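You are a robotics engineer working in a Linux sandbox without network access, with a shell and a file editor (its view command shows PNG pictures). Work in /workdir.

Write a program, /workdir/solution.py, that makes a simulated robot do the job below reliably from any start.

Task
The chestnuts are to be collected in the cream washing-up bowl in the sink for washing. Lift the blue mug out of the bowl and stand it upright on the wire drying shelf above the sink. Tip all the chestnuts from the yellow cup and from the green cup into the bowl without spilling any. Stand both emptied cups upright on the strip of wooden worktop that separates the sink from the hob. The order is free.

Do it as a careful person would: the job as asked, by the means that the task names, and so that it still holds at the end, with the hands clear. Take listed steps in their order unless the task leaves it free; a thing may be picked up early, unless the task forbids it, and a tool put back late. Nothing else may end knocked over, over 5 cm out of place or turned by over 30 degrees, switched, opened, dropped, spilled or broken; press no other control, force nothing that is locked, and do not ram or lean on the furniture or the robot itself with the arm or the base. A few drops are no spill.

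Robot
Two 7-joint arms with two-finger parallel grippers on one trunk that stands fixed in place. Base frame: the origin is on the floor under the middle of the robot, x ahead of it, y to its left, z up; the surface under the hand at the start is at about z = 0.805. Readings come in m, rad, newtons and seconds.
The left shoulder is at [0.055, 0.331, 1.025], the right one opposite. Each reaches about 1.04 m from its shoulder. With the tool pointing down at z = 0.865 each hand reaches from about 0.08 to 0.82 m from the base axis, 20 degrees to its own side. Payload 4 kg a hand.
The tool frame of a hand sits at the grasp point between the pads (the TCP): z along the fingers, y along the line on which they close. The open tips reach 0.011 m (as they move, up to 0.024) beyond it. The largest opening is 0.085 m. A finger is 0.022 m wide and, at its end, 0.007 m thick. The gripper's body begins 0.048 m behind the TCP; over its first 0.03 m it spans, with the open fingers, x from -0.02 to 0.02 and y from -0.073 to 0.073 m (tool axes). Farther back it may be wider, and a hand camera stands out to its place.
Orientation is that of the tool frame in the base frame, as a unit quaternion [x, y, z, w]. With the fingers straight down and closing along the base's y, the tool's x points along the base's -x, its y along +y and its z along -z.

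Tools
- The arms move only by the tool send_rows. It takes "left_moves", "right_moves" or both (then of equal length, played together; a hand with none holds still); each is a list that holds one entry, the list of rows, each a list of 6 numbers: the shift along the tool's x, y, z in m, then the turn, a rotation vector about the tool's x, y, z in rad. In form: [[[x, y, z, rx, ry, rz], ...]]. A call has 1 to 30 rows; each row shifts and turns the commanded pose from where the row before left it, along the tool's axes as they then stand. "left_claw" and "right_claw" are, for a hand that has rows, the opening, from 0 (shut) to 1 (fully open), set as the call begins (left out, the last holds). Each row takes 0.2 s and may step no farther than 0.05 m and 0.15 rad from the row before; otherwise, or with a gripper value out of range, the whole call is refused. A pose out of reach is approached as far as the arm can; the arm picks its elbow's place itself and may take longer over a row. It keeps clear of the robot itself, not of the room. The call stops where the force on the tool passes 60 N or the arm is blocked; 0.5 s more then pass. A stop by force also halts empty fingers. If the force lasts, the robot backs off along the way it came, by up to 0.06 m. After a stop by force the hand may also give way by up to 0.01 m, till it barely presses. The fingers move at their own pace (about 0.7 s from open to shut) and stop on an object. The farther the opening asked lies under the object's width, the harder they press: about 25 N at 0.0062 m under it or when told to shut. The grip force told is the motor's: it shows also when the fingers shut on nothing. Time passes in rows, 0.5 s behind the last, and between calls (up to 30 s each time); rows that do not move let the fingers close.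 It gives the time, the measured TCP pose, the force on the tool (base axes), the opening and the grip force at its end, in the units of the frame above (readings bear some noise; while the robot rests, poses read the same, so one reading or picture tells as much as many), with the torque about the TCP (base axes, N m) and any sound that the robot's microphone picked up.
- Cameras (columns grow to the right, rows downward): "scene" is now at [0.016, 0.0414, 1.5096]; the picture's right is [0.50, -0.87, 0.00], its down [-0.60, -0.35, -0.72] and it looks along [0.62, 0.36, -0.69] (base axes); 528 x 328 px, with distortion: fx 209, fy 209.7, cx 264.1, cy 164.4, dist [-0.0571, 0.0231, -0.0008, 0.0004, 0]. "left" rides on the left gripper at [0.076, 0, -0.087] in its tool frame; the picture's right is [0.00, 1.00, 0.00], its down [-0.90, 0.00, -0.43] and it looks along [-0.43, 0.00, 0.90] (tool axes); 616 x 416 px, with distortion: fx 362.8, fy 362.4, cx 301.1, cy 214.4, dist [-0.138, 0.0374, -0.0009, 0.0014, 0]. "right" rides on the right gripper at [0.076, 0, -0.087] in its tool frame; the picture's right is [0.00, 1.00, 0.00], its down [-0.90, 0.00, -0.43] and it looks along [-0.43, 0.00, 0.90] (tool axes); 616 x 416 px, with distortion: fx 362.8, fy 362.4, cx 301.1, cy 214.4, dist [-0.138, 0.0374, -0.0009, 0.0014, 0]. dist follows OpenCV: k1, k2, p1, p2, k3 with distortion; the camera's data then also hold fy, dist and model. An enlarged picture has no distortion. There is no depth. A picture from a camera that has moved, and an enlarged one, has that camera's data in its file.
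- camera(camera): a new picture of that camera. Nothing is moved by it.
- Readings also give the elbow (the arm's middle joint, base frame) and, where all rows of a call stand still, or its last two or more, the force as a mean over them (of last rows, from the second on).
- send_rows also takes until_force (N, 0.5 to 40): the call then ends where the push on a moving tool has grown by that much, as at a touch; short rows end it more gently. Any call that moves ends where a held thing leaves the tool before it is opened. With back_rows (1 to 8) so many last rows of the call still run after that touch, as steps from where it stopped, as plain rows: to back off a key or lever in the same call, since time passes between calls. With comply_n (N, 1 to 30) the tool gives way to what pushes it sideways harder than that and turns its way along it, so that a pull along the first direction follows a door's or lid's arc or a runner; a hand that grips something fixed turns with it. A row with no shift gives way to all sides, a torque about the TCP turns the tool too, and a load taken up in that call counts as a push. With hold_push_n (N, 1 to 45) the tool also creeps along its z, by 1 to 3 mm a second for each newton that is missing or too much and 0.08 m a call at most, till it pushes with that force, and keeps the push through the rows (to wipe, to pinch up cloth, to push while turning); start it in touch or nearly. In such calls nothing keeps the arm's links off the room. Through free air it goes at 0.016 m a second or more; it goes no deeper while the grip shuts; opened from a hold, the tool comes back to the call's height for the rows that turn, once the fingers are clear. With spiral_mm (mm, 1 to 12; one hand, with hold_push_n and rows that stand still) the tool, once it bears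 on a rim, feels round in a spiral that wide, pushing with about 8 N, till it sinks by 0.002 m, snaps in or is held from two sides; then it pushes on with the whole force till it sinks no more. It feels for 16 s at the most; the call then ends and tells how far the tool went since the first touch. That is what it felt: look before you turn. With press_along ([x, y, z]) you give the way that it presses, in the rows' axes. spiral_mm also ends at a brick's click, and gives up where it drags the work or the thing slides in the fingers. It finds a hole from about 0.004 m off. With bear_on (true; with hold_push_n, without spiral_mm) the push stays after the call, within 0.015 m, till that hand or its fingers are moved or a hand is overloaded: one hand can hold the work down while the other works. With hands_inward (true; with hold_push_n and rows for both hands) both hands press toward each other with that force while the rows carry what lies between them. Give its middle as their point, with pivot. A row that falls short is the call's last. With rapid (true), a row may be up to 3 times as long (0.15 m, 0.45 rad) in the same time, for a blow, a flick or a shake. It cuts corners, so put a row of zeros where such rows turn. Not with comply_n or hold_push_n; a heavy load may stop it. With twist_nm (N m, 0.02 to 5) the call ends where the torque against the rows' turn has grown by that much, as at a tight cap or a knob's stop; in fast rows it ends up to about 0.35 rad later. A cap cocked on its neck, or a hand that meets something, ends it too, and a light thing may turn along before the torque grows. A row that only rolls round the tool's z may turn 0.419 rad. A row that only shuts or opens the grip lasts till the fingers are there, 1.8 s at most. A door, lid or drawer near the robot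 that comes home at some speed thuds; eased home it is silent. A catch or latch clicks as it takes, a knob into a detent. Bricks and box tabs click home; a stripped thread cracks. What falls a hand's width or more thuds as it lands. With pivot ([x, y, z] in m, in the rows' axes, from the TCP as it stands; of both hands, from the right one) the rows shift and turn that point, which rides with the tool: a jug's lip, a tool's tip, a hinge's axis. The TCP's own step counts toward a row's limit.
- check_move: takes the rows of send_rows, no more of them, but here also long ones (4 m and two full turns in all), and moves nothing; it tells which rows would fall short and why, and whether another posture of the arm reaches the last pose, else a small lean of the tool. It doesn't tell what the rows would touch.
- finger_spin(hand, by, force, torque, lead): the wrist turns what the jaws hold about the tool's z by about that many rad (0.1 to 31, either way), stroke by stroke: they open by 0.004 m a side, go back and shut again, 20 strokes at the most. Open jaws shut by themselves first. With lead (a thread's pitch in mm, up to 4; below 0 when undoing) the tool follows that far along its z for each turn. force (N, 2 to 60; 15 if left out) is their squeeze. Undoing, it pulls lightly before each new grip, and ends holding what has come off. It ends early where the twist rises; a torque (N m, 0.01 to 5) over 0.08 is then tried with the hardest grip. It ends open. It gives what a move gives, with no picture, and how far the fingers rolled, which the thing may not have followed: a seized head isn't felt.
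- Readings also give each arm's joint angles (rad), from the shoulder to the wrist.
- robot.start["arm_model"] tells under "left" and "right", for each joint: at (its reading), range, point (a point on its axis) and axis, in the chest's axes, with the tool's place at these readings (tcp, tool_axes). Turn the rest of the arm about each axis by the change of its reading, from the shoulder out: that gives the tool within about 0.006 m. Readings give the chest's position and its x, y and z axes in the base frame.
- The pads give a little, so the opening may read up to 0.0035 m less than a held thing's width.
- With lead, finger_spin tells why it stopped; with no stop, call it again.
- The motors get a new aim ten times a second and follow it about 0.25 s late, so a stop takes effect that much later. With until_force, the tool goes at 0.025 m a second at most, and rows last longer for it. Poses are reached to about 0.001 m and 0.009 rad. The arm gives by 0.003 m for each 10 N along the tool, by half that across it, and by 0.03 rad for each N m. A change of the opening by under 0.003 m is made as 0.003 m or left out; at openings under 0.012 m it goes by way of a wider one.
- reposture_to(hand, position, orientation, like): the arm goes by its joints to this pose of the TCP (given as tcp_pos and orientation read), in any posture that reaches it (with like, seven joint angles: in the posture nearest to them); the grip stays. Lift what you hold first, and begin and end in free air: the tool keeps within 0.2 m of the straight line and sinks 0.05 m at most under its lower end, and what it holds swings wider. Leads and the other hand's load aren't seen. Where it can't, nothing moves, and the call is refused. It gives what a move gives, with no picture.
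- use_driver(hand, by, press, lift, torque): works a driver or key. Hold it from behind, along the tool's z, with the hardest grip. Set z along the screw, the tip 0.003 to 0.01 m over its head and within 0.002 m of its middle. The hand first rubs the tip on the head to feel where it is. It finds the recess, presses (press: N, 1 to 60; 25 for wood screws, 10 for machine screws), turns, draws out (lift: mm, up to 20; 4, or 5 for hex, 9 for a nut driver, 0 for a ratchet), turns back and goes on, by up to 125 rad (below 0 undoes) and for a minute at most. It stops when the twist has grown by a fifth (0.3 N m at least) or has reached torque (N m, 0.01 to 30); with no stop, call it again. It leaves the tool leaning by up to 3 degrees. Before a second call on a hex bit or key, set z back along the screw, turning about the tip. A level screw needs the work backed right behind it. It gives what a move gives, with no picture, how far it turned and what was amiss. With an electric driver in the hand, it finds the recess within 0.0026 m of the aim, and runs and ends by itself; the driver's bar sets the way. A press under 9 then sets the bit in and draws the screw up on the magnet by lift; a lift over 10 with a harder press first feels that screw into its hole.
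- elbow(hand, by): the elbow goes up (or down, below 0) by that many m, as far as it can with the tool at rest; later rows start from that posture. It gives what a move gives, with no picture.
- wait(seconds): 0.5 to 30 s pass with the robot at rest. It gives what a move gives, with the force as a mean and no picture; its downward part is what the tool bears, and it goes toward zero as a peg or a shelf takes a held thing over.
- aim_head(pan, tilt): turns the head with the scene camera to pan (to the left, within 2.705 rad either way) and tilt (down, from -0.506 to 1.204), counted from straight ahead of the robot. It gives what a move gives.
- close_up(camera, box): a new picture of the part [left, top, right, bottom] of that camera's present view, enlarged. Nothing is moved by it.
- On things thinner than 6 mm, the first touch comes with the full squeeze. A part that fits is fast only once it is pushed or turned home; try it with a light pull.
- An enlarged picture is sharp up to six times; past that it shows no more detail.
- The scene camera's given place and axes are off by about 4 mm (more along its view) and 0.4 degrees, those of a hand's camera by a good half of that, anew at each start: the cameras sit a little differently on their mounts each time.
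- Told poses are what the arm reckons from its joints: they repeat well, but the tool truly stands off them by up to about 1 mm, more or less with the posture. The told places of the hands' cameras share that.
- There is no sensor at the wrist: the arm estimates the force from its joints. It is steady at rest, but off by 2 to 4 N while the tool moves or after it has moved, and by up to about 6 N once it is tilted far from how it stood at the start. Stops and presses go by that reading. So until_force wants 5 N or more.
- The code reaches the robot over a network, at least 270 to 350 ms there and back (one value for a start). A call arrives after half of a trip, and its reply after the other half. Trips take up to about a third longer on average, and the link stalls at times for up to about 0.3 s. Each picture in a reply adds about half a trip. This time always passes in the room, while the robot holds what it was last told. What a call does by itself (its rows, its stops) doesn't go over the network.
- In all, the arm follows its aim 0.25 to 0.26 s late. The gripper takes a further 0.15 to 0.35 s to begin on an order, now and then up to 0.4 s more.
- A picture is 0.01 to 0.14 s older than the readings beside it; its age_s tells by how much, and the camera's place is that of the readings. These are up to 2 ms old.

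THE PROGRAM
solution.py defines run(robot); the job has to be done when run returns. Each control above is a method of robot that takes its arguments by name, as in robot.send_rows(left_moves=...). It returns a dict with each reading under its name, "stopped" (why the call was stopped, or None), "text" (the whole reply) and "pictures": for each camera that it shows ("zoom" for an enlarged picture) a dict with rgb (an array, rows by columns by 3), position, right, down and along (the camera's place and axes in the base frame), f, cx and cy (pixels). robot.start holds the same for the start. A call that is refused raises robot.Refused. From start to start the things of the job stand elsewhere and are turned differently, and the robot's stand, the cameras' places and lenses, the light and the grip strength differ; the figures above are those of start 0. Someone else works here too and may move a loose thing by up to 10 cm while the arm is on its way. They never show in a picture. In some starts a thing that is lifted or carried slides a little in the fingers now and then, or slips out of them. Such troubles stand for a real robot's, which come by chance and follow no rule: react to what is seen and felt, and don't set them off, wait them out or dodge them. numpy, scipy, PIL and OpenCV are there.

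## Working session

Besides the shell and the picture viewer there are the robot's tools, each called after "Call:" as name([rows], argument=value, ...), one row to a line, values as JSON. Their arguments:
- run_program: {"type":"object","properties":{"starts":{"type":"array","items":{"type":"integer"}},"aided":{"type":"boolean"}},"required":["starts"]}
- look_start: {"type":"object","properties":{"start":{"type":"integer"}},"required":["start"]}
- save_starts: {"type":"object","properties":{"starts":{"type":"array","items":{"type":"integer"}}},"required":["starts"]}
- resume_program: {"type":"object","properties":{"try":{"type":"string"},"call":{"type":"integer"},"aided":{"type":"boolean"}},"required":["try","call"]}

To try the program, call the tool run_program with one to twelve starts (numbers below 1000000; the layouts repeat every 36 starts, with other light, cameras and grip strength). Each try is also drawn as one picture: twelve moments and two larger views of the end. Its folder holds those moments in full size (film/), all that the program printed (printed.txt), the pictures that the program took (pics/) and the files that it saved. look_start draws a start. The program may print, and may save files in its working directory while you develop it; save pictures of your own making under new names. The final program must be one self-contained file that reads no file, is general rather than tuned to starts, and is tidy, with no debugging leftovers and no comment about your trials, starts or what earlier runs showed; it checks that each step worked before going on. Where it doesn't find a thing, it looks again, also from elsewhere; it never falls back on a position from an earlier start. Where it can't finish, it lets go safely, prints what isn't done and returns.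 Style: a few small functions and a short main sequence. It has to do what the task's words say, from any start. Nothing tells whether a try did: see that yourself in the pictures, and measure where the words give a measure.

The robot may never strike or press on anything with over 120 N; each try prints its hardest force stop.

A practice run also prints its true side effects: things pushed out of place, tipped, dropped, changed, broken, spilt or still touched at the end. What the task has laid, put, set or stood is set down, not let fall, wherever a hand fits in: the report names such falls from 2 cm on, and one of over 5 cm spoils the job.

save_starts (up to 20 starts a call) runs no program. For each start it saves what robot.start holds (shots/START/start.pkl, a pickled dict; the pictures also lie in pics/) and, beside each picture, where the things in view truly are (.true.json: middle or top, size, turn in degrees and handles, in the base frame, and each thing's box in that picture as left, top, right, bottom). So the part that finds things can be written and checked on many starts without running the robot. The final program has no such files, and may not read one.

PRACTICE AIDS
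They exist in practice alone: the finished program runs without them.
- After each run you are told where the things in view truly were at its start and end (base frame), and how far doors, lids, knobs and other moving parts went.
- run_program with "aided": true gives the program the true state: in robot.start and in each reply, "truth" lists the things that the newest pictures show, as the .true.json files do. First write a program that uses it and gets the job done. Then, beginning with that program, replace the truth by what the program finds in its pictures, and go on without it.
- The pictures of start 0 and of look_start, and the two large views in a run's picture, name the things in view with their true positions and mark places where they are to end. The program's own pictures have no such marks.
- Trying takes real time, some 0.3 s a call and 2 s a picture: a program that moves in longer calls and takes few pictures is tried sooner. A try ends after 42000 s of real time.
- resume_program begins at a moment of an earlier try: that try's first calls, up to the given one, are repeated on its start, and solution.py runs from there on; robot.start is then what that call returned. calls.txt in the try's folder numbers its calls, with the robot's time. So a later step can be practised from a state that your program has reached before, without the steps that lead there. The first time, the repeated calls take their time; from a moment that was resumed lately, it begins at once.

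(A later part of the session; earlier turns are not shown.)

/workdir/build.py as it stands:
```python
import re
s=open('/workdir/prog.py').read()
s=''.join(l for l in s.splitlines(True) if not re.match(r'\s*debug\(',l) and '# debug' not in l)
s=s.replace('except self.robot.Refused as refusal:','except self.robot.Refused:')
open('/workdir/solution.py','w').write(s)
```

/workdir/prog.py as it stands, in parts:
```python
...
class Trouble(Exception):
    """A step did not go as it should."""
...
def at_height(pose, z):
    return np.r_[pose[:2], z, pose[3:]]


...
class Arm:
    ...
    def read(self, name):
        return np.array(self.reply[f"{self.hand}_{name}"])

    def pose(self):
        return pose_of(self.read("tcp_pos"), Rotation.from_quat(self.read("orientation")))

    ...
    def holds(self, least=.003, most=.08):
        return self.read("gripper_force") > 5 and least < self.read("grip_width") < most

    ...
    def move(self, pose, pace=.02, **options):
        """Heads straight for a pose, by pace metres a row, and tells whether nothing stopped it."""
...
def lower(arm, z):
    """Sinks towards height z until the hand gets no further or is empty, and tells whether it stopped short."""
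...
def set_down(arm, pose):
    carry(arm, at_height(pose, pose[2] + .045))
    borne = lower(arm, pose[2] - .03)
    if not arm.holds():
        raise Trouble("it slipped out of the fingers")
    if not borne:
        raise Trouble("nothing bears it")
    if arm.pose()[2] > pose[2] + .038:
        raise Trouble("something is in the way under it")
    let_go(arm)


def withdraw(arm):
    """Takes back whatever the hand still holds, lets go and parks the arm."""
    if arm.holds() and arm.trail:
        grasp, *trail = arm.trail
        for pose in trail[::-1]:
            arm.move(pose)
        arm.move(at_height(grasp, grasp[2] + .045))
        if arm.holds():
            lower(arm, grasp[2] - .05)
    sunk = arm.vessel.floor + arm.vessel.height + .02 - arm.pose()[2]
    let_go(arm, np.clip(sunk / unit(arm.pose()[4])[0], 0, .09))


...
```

Call:
run_program(starts=[8,5])

```text
start 8: the program ran to its end; ended at 1818 s after 878 calls; force stops 0; side effects: plastic beaker is still touched; plastic beaker was dropped, not set down; picture: runs/051_start8/film.png
truly, at the start (base frame, m): enamel mug middle [0.47, 0.175, 0.879], turned -90.0 degrees; drying shelf top [0.7, 0.155, 1.038], turned -90.0 degrees; plastic cup middle [0.321, -0.111, 0.85], turned 144.0 degrees; washing up bowl middle [0.47, 0.19, 0.903], turned -90.0 degrees; worktop next to the sink top [0.45, -0.12, 0.8], turned -90.0 degrees; plastic cup middle [0.642, -0.104, 0.85], turned -73.0 degrees; dish cloth middle [0.323, 0.176, 0.931], its own corners [[0.318, 0.274, 0.883], [0.315, 0.085, 0.874], [0.332, 0.079, 0.909], [0.327, 0.265, 0.9]], 15% lying open; sink rail drying shelf middle [0.685, 0.155, 1.036], turned to -0.0 degrees (shut 0.0, open 88.0)
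truly, at the end (base frame, m): enamel mug middle [0.691, 0.205, 1.078], turned -41.0 degrees; drying shelf top [0.7, 0.155, 1.038], turned -90.0 degrees; plastic cup middle [0.5, -0.132, 0.85], turned 72.0 degrees; washing up bowl middle [0.471, 0.193, 0.903], turned -90.0 degrees; worktop next to the sink top [0.45, -0.12, 0.8], turned -90.0 degrees; plastic cup middle [0.194, -0.199, 0.744], turned -166.0 degrees; pan rail third hook middle [0.808, -0.621, 1.287], slid to 0.0 (shut -0.04, open 0.04)
truly, parts that move: sink rail drying shelf turns from 0 (shut) to 88 (open) degrees: -0 at the start, -0 to -0 on the way, -0 at the end; brass tap spout turns from -15 (shut) to 45 (open) degrees: 3 at the start, 3 to 3 on the way, 3 at the end; brass tap cold handle turns from 0 (shut) to 120 (open) degrees: 0 at the start, 0 to 0 on the way, 0 at the end; brass tap hot handle turns from 0 (shut) to 120 (open) degrees: 0 at the start, 0 to 0 on the way, 0 at the end; pan rail second hook slides from -40 (shut) to 40 (open) mm: -0 at the start, -0 to -0 on the way, -0 at the end; sink rail drying rack slides from -30 (shut) to 0 (open) mm: 0 at the start, 0 to 0 on the way, -0 at the end; sink rail caddy slides from -90 (shut) to 40 (open) mm: -0 at the start, -0 to -0 on the way, -0 at the end; sink rail grater hook slides from -10 (shut) to 10 (open) mm: 0 at the start, 0 to 0 on the way, 0 at the end
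staged drop blue mug 0.0 [ 0.654  0.247  1.144 29.4   16.843 -0.948]
blue mug: it slipped out of the fingers
staged drop yellow cup 0.0 [  0.414  -0.127   0.913 105.365  56.843  -0.165]
yellow cup: it slipped out of the fingers
yellow cup: stopped in row 8 (right hand): the held thing left the tool; the commanded pose is now the measured one
staged drop green cup 0.0725 [  0.324  -0.127   0.914 119.999  56.531  -0.059]
green cup: something is in the way under it
green cup: it is not seen where it was
green cup: it is not seen where it was
green cup: the green cup is not to be seen
green cup: the arm finds no way to change its posture
green cup: the arm finds no way to change its posture
green cup: the arm finds no way to change its posture
green cup: the arm finds no way to change its posture
green cup: the green cup is not to be seen
Not done: green cup

start 5: the program ran to its end; ended at 480 s after 241 calls; force stops 0; side effects: none; picture: runs/051_start5/film.png
truly, at the start (base frame, m): enamel mug middle [0.57, 0.125, 0.879], turned -90.0 degrees; plastic cup middle [0.395, -0.153, 0.85], turned 116.0 degrees; washing up bowl middle [0.57, 0.14, 0.903], turned -90.0 degrees; worktop next to the sink top [0.55, -0.17, 0.8], turned -90.0 degrees; plastic cup middle [0.565, -0.162, 0.85], turned 121.0 degrees; dish cloth middle [0.423, 0.126, 0.931], its own corners [[0.418, 0.224, 0.883], [0.415, 0.035, 0.874], [0.432, 0.029, 0.909], [0.427, 0.215, 0.9]], 15% lying open
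truly, at the end (base frame, m): enamel mug middle [0.798, 0.179, 1.078], turned -13.0 degrees; drying shelf top [0.8, 0.105, 1.038], turned -90.0 degrees; plastic cup middle [0.405, -0.202, 0.85], turned 95.0 degrees; washing up bowl middle [0.577, 0.155, 0.903], turned -91.0 degrees; worktop next to the sink top [0.55, -0.17, 0.8], turned -90.0 degrees; plastic cup middle [0.573, -0.167, 0.85], turned -63.0 degrees
truly, parts that move: brass tap spout turns from -15 (shut) to 45 (open) degrees: 3 at the start, 3 to 3 on the way, 3 at the end; brass tap hot handle turns from 0 (shut) to 120 (open) degrees: 0 at the start, 0 to 0 on the way, 0 at the end; brass tap cold handle turns from 0 (shut) to 120 (open) degrees: 0 at the start, 0 to 0 on the way, 0 at the end; sink rail drying shelf turns from 0 (shut) to 88 (open) degrees: -0 at the start, -0 to -0 on the way, -0 at the end; sink rail drying rack slides from -30 (shut) to 0 (open) mm: 0 at the start, 0 to 0 on the way, -0 at the end; sink rail grater hook slides from -10 (shut) to 10 (open) mm: 0 at the start, 0 to 0 on the way, 0 at the end; sink rail caddy slides from -90 (shut) to 40 (open) mm: -0 at the start, -0 to -0 on the way, -0 at the end; pan rail first hook slides from -40 (shut) to 40 (open) mm: 0 at the start, 0 to 0 on the way, 0 at the end
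staged drop blue mug 0.0 [ 0.772  0.201  1.144 -0.736 33.467 -0.856]
blue mug: it slipped out of the fingers
staged drop yellow cup 0.072 [ 0.413 -0.174  0.913 90.44  56.684  0.072]
yellow cup: something is in the way under it
staged drop green cup 0.0 [ 0.593 -0.174  0.913 74.836 56.954 -0.182]
green cup: it slipped out of the fingers
green cup: stopped in row 3 (right hand): the held thing left the tool; the commanded pose is now the measured one
```

```bash
cd /workdir && f(){ grep -vE "pic |from_above|find_(shelf|strip|bowl)| posture " $1 | grep -vE "genexpr.*(20|45)\.0, 0\.0\]$" | grep -vE "grip [lr] .*w0.08[45].* 1\.[0-9]+ *\]" | sed -E 's/ q\[[^]]*\]//; s/stopped in row ([0-9]+) \([a-z ]*\): /R\1 /' | cut -c1-125; }; f runs/051_start5/trace.txt | awk '/staged drop yellow/{p=1} p' | grep -v "find_rim" | head -90
```

```text
!! staged drop yellow cup 0.072 [ 0.413 -0.174  0.913 90.44  56.684  0.072]
  #91 176.6 lower r [ 0.413 -0.174  0.913] w0.072 g32.8 F[-0.5, -1.8, 1.7] R3 the force on the tool changed by as much as was
!! yellow cup: something is in the way under it
  #92 178.2 withdraw r [ 0.414 -0.174  0.975] w0.072 g32.6 F[-1.0, -1.8, -1.1]  
  #93 180.2 withdraw r [ 0.412 -0.173  1.081] w0.072 g33.4 F[0.1, -1.4, -1.1]  
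  #94 184.6 withdraw r [0.554 0.155 1.078] w0.072 g33.0 F[-1.6, -0.7, 0.4]  
  #95 191.4 withdraw r [0.554 0.155 1.067] w0.072 g32.9 F[0.5, -2.1, 0.4]  
  #96 196.2 withdraw r [0.553 0.156 1.06 ] w0.072 g32.7 F[-0.1, -0.2, -0.8]  
  #97 203.0 withdraw r [0.553 0.157 1.073] w0.072 g32.7 F[0.3, -0.9, -0.7]  
  #98 207.9 withdraw r [0.554 0.157 1.08 ] w0.072 g32.6 F[0.8, -0.6, -0.6]  
  #99 212.5 withdraw r [ 0.393 -0.174  1.079] w0.072 g32.0 F[-0.1, 0.4, -0.9]  
  #100 214.5 withdraw r [ 0.397 -0.163  0.974] w0.072 g31.9 F[-0.4, 0.1, 0.2]  
  #101 215.9 withdraw r [ 0.399 -0.153  0.917] w0.072 g32.3 F[-0.7, 0.5, -0.3]  
  #102 217.9 lower r [ 0.399 -0.153  0.91 ] w0.072 g32.7 F[0.8, -0.1, 0.7] R6 the force on the tool changed by as much as was
  #103 219.2 lower r [ 0.399 -0.152  0.91 ] w0.072 g32.9 F[2.0, -0.3, 1.2] R3 the force on the tool changed by as much as was
  #105 222.0 let_go r [ 0.403 -0.168  0.92 ] w0.0853 g0.1 F[2.6, -1.0, 2.5]  
  #106 225.0 let_go r [ 0.402 -0.169  1.131] w0.0853 g0.0 F[0.5, 0.7, 0.4]  
      <genexpr> left 1332 score -0.04 min 0.39 [0.563, -0.162, 0.872, 15.0, 45.0, 0.0] [0.566, 0.166, 1.06, 50.0, 90.0, 155.0
      <genexpr> right 1920 score 1.66 min 1.88 [0.563, -0.162, 0.872, 90.0, 57.0, 0.0] [0.559, 0.171, 1.06, 90.0, 78.0, 155.0
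  #122 255.0 pick_up r [ 0.566 -0.236  0.92 ] w0.0853 g0.1 F[0.0, 0.8, 2.2]  
  #124 260.0 pick_up r [ 0.567 -0.163  0.873] w0.0853 g0.0 F[0.0, -1.6, 2.2]  
  #126 262.6 grip r [ 0.567 -0.163  0.873] w0.0703 g33.5 F[-0.5, -2.9, 1.6]  
  #127 264.7 carry r [ 0.567 -0.172  0.975] w0.0703 g32.6 F[1.1, -0.5, -0.4]  
  #129 267.1 carry r [ 0.551 -0.175  1.08 ] w0.0703 g32.8 F[-0.6, -0.9, -2.3]  
      <genexpr> right 28 score 1.67 min 1.85 [0.559, 0.171, 1.06, 90.0, 78.135, 155.0] [0.559, 0.171, 1.06, 90.0, 78.135, 155
  #133 274.2 carry r [0.558 0.172 1.081] w0.0693 g28.6 F[1.5, -0.9, -2.6]  
  #137 283.3 carry r [0.559 0.171 1.067] w0.0693 g29.0 F[-0.9, -0.4, -0.6]  
  #138 287.9 carry r [0.559 0.171 1.06 ] w0.0693 g28.0 F[0.7, -0.7, -1.5]  
  #141 297.0 carry r [0.559 0.172 1.072] w0.0693 g27.7 F[-2.5, -1.0, 1.7]  
  #142 301.8 carry r [0.559 0.172 1.081] w0.0693 g27.8 F[0.9, -0.6, -0.3]  
      pour brown 0.0
      <genexpr> right 57 score 2.72 min 3.48 [0.593, -0.174, 0.975, 75.0, 57.008, 0.0] [0.573, -0.247, 1.13, 75.0, 57.008, 0.
  #147 309.1 carry r [ 0.551 -0.175  1.08 ] w0.0693 g27.9 F[-0.4, 0.8, 0.3]  
  #149 311.5 carry r [ 0.594 -0.174  0.975] w0.0693 g28.2 F[-1.3, 1.0, 1.8]  
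  #151 313.4 carry r [ 0.593 -0.173  0.918] w0.0693 g27.8 F[0.5, -0.2, 1.7]  
  #153 314.9 lower r [ 0.593 -0.173  0.913] w0.0693 g27.8 F[-0.5, 0.9, 0.5]  
  #155 318.3 grip r [ 0.593 -0.173  0.913] w0.0 g25.4 F[-0.2, 0.5, 1.0]  
!! staged drop green cup 0.0 [ 0.593 -0.174  0.913 74.836 56.954 -0.182]
!! green cup: it slipped out of the fingers
  #156 319.9 grip r [ 0.593 -0.173  0.913] w0.034 g0.1 F[-0.2, 0.6, 1.3]  
  #157 320.9 let_go r [ 0.59  -0.184  0.921] w0.034 g0.0 F[-0.2, -1.8, 0.7]  
  #158 323.9 let_go r [ 0.591 -0.185  1.13 ] w0.034 g0.1 F[0.7, -0.8, 0.9]  
  #186 371.5 grip r [ 0.459 -0.198  1.154] w0.0853 g0.1 F[2.3, -1.5, 0.3]  
  #190 379.6 grip r [ 0.383 -0.239  1.154] w0.0853 g0.1 F[-0.4, -1.3, 0.5]  
  #194 388.1 grip r [ 0.559 -0.198  1.154] w0.0853 g0.1 F[0.1, 0.0, -0.5]  
      find_fallen peak [ 0.576 -0.274] 1.0 0.6
      find_fallen peak [ 0.565 -0.303 81.436] 0.94 0.7
  #203 402.8 grip r [ 0.5   -0.237  1.086] w0.0853 g0.0 F[-1.0, -1.2, 0.7]  
      find_fallen peak [ 0.585 -0.259] 1.0 0.6
      find_fallen peak [ 0.576 -0.302 84.141] 0.99 0.7
      <genexpr> right 2712 score 0.96 min 1.17 [0.576, -0.302, 0.836, 84.141, 10.0, 180.0] [0.563, -0.174, 0.872, 90.0, 75.0,
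  #207 420.4 grip r [ 0.574 -0.318  1.023] w0.0853 g0.0 F[-0.6, -1.3, -0.1]  
      find_fallen peak [ 0.584 -0.25 ] 1.0 0.6
      find_fallen peak [ 0.574 -0.304 83.421] 0.94 0.55
  #209 422.9 pick_up r [ 0.574 -0.32   0.925] w0.0853 g0.1 F[-1.0, -0.2, 1.7]  
      find_fallen peak [ 0.578 -0.276] 1.0 0.6
      find_fallen peak [ 0.578 -0.304 87.5  ] 0.89 0.55
  #211 427.9 pick_up r [ 0.579 -0.304  0.836] w0.0853 g0.0 F[-0.3, -1.5, 0.8]  
  #212 430.1 grip r [ 0.579 -0.304  0.837] w0.0708 g33.3 F[0.3, -1.7, 2.7]  
  #213 431.3 carry r [ 0.578 -0.305  0.857] w0.0708 g32.6 F[0.4, 0.2, -0.3]  
  #215 434.4 carry r [ 0.576 -0.301  1.032] w0.0708 g32.9 F[2.2, 0.9, -0.8]  
  #217 441.6 carry r [ 0.565 -0.247  1.053] w0.0708 g33.4 F[0.6, 0.2, -1.0]  
  #218 443.4 carry r [ 0.564 -0.238  1.057] w0.0708 g32.8 F[-0.9, -2.1, 1.6]  
  #220 450.7 carry r [ 0.552 -0.184  1.077] w0.0708 g32.3 F[0.9, -0.5, 0.4]  
  #221 452.5 carry r [ 0.55  -0.174  1.079] w0.0708 g32.7 F[0.5, -3.0, -1.6]  
  #223 454.9 carry r [ 0.563 -0.173  0.975] w0.0708 g33.3 F[-0.4, 0.3, 0.1]  
  #225 457.2 carry r [ 0.563 -0.174  0.917] w0.0477 g2.2 F[0.8, -0.3, 0.5] R3 the held thing left the tool; the commanded pos
!! green cup: R3 the held thing left the tool; the commanded pose is now the measured one
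  #226 459.2 grip r [ 0.563 -0.174  0.917] w0.0823 g0.1 F[0.8, -0.3, 0.6]  
  #227 460.2 let_go r [ 0.563 -0.185  0.92 ] w0.0823 g0.0 F[1.8, 0.7, -1.0]  
  #228 463.4 let_go r [ 0.563 -0.185  1.13 ] w0.0823 g0.0 F[-0.7, -2.3, 0.7]  
```

```bash
cd /workdir && grep -vE "pic |from_above|find_(shelf|strip|bowl|rim)" runs/051_start8/trace.txt | grep -vE "genexpr.*(20|45)\.0, 0\.0\]$" | sed -E 's/ q\[[^]]*\]//; s/stopped in row ([0-9]+) \([a-z ]*\): /R\1 /' | cut -c1-125 | awk '/staged drop green/{p=1} p' | grep -vE "(grip|posture) [lr] .* 1\.(15|3)[0-9]* *\]" | head -42; grep -m2 refused runs/051_start8/trace.txt | cut -c1-260
python - <<'EOF'
s=open('prog.py').read()
a='''    if arm.pose()[2] > pose[2] + .038:
        raise Trouble("something is in the way under it")
'''
assert s.count(a)==1
open('prog.py','w').write(s.replace(a,''))
EOF
python build.py; python -c "exec(open('solution.py').read())"
```

```text
!! staged drop green cup 0.0725 [  0.324  -0.127   0.914 119.999  56.531  -0.059]
  #276 573.0 lower r [ 0.324 -0.128  0.914] w0.0725 g22.7 F[-0.5, -0.3, 1.9] R3 the force on the tool changed by as much as w
!! green cup: something is in the way under it
  #277 574.7 withdraw r [ 0.324 -0.127  0.975] w0.0725 g23.0 F[0.7, -0.2, 1.8]  
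  #278 576.9 withdraw r [ 0.322 -0.127  1.079] w0.0725 g22.3 F[1.9, 0.6, -0.7]  
  #279 580.7 withdraw r [0.407 0.082 1.079] w0.0 g17.9 F[-1.2, 0.1, 0.6] R12 the held thing left the tool; the commanded pose
  #280 587.6 withdraw r [0.437 0.152 1.068] w0.0 g18.3 F[-0.8, 0.5, 0.2]  
  #281 593.1 withdraw r [0.46  0.207 1.06 ] w0.0 g18.1 F[0.0, 0.5, 0.3]  
  #282 599.9 withdraw r [0.46  0.208 1.073] w0.0 g18.1 F[-0.4, 2.1, 1.4]  
  #283 604.5 withdraw r [0.46  0.207 1.081] w0.0 g18.2 F[-1.0, 0.5, 0.5]  
  #284 608.9 withdraw r [ 0.454 -0.126  1.081] w0.0 g17.9 F[-1.0, 0.4, 1.5]  
  #285 612.0 withdraw r [ 0.645 -0.119  0.975] w0.0 g18.0 F[-0.5, 0.3, 2.4]  
  #286 613.5 withdraw r [ 0.643 -0.105  0.917] w0.0 g18.5 F[-0.1, 0.4, 0.7]  
  #287 614.9 grip r [ 0.643 -0.105  0.918] w0.034 g0.1 F[0.0, 0.2, 0.2]  
  #288 615.9 let_go r [ 0.642 -0.11   0.92 ] w0.034 g0.0 F[-0.8, 0.6, 0.0]  
  #289 619.0 let_go r [ 0.642 -0.109  1.13 ] w0.034 g0.0 F[-2.2, 1.6, 1.2]  
      find_fallen peak [ 0.162 -0.195] 1.0 0.6
      find_fallen peak [ 0.167 -0.193 71.838] 0.72 0.7
  #333 710.8 posture r [ 0.087 -0.239  1.086] w0.0851 g0.1 F[-1.6, 0.1, 1.4]  
  #334 711.9 grip r [ 0.087 -0.238  1.086] w0.0851 g0.1 F[-1.7, 0.2, 1.6]  
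      find_fallen peak [ 0.167 -0.217] 0.97 0.6
      find_fallen peak [ 0.171 -0.22  69.091] 0.58 0.7
  #337 727.4 posture r [-0.023 -0.216  1.086] w0.0851 g0.0 F[-1.8, -0.2, 1.4]  
  #338 728.5 grip r [-0.023 -0.216  1.086] w0.0851 g0.1 F[-2.0, -0.4, 1.6]  
      find_fallen peak [ 0.151 -0.213] 0.98 0.6
      find_fallen peak [ 0.157 -0.218 73.542] 0.66 0.7
  #341 742.0 posture r [ 0.201 -0.258  1.087] w0.0851 g0.2 F[-0.7, -0.3, 1.7]  
  #342 743.0 grip r [ 0.201 -0.258  1.086] w0.0851 g0.1 F[-0.9, -0.3, 1.7]  
      find_fallen peak [ 0.183 -0.217] 0.98 0.6
      find_fallen peak [ 0.182 -0.221 77.27 ] 0.51 0.7
      find_fallen peak [ 0.159 -0.201] 1.0 0.6
      find_fallen peak [ 0.163 -0.201 78.489] 0.77 0.7
      <genexpr> left 528 score -1.8 min -1.01 [0.163, -0.201, 0.836, 78.489, 10.0, 0.0] [0.353, -0.127, 0.872, 30.0, 75.0, 18
      <genexpr> right 168 score -0.23 min 0.2 [0.163, -0.201, 0.836, 178.414, 30.376, -81.416] [0.353, -0.127, 0.872, 120.0, 
  #347 758.7 posture r [ 0.209 -0.203  1.022] w0.0851 g0.1 F[-0.5, -1.0, 1.4]  
  #348 759.7 grip r [ 0.209 -0.203  1.022] w0.0851 g0.0 F[-0.5, -1.0, 1.4]  
      find_fallen peak [ 0.187 -0.225] 0.93 0.6
      find_fallen peak [ 0.186 -0.226 73.587] 0.35 0.55
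!! green cup: it is not seen where it was
  #350 761.4 grip r [ 0.209 -0.203  1.022] w0.0851 g0.0 F[-0.5, -0.9, 1.5]  
  #351 762.4 let_go r [ 0.209 -0.203  1.022] w0.0851 g0.1 F[-0.6, -1.0, 1.3]  
  #352 764.4 let_go r [ 0.208 -0.202  1.131] w0.0851 g0.0 F[1.4, -0.5, 1.6]  
      choose refused it found no way there; nothing moved
      choose refused it found no way there; nothing moved
```

```bash
cd /workdir && python - <<'EOF'
s=open('prog.py').read()
a='''    if arm.holds() and arm.trail:
        grasp, *trail = arm.trail
        for pose in trail[::-1]:
            arm.move(pose)
        arm.move(at_height(grasp, grasp[2] + .045))
        if arm.holds():
            lower(arm, grasp[2] - .05)
'''
b='''    if arm.trail:
        grasp, *trail = arm.trail
        for pose in trail[::-1] + [at_height(grasp, grasp[2] + .045)]:
            if arm.holds():
                arm.move(pose)
        lower(arm, grasp[2] - .05)
'''
assert s.count(a)==1
open('prog.py','w').write(s.replace(a,b))
EOF
python build.py; python -c "exec(open('solution.py').read())" && grep -c debug solution.py; awk 'length>120' solution.py; md5sum solution.py; cp solution.py old/final_052.py; sed -n '/^def carry/,/^def pour/p' solution.py
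```

```text
0
2a80fc86e46b6b312b8377e4fc1abc05  solution.py
def carry(arm, *poses):
    for pose in poses:
        arm.go(pose)
        if not arm.holds(*arm.vessel.widths):
            raise Trouble("it slipped in the fingers")


def lower(arm, z):
    """Sinks towards height z until the hand gets no further or is empty, and tells whether it stopped short."""
    before = np.inf
    while arm.holds() and before - arm.pose()[2] > .005:
        before = arm.pose()[2]
        if arm.move(at_height(arm.pose(), z), pace=.0022, until_force=6):
            return False
    return True


def let_go(arm, back=.09):
    """Opens the fingers, only a little if they have shut on nothing, backs out and parks the arm."""
    arm.grip(min(arm.vessel.opening, .4 + float(arm.read("grip_width")) / .085))
    arm.move(backed(arm.pose(), back), pace=.015)
    arm.move(at_height(arm.pose(), max(arm.pose()[2], 1.13)))
    arm.vessel = None
    arm.park()


def set_down(arm, pose):
    carry(arm, at_height(pose, pose[2] + .045))
    borne = lower(arm, pose[2] - .03)
    if not arm.holds():
        raise Trouble("it slipped out of the fingers")
    if not borne:
        raise Trouble("nothing bears it")
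    let_go(arm)


def withdraw(arm):
    """Takes back whatever the hand still holds, lets go and parks the arm."""
    if arm.trail:
        grasp, *trail = arm.trail
        for pose in trail[::-1] + [at_height(grasp, grasp[2] + .045)]:
            if arm.holds():
                arm.move(pose)
        lower(arm, grasp[2] - .05)
    sunk = arm.vessel.floor + arm.vessel.height + .02 - arm.pose()[2]
    let_go(arm, np.clip(sunk / unit(arm.pose()[4])[0], 0, .09))


def pour(arm, room):
```

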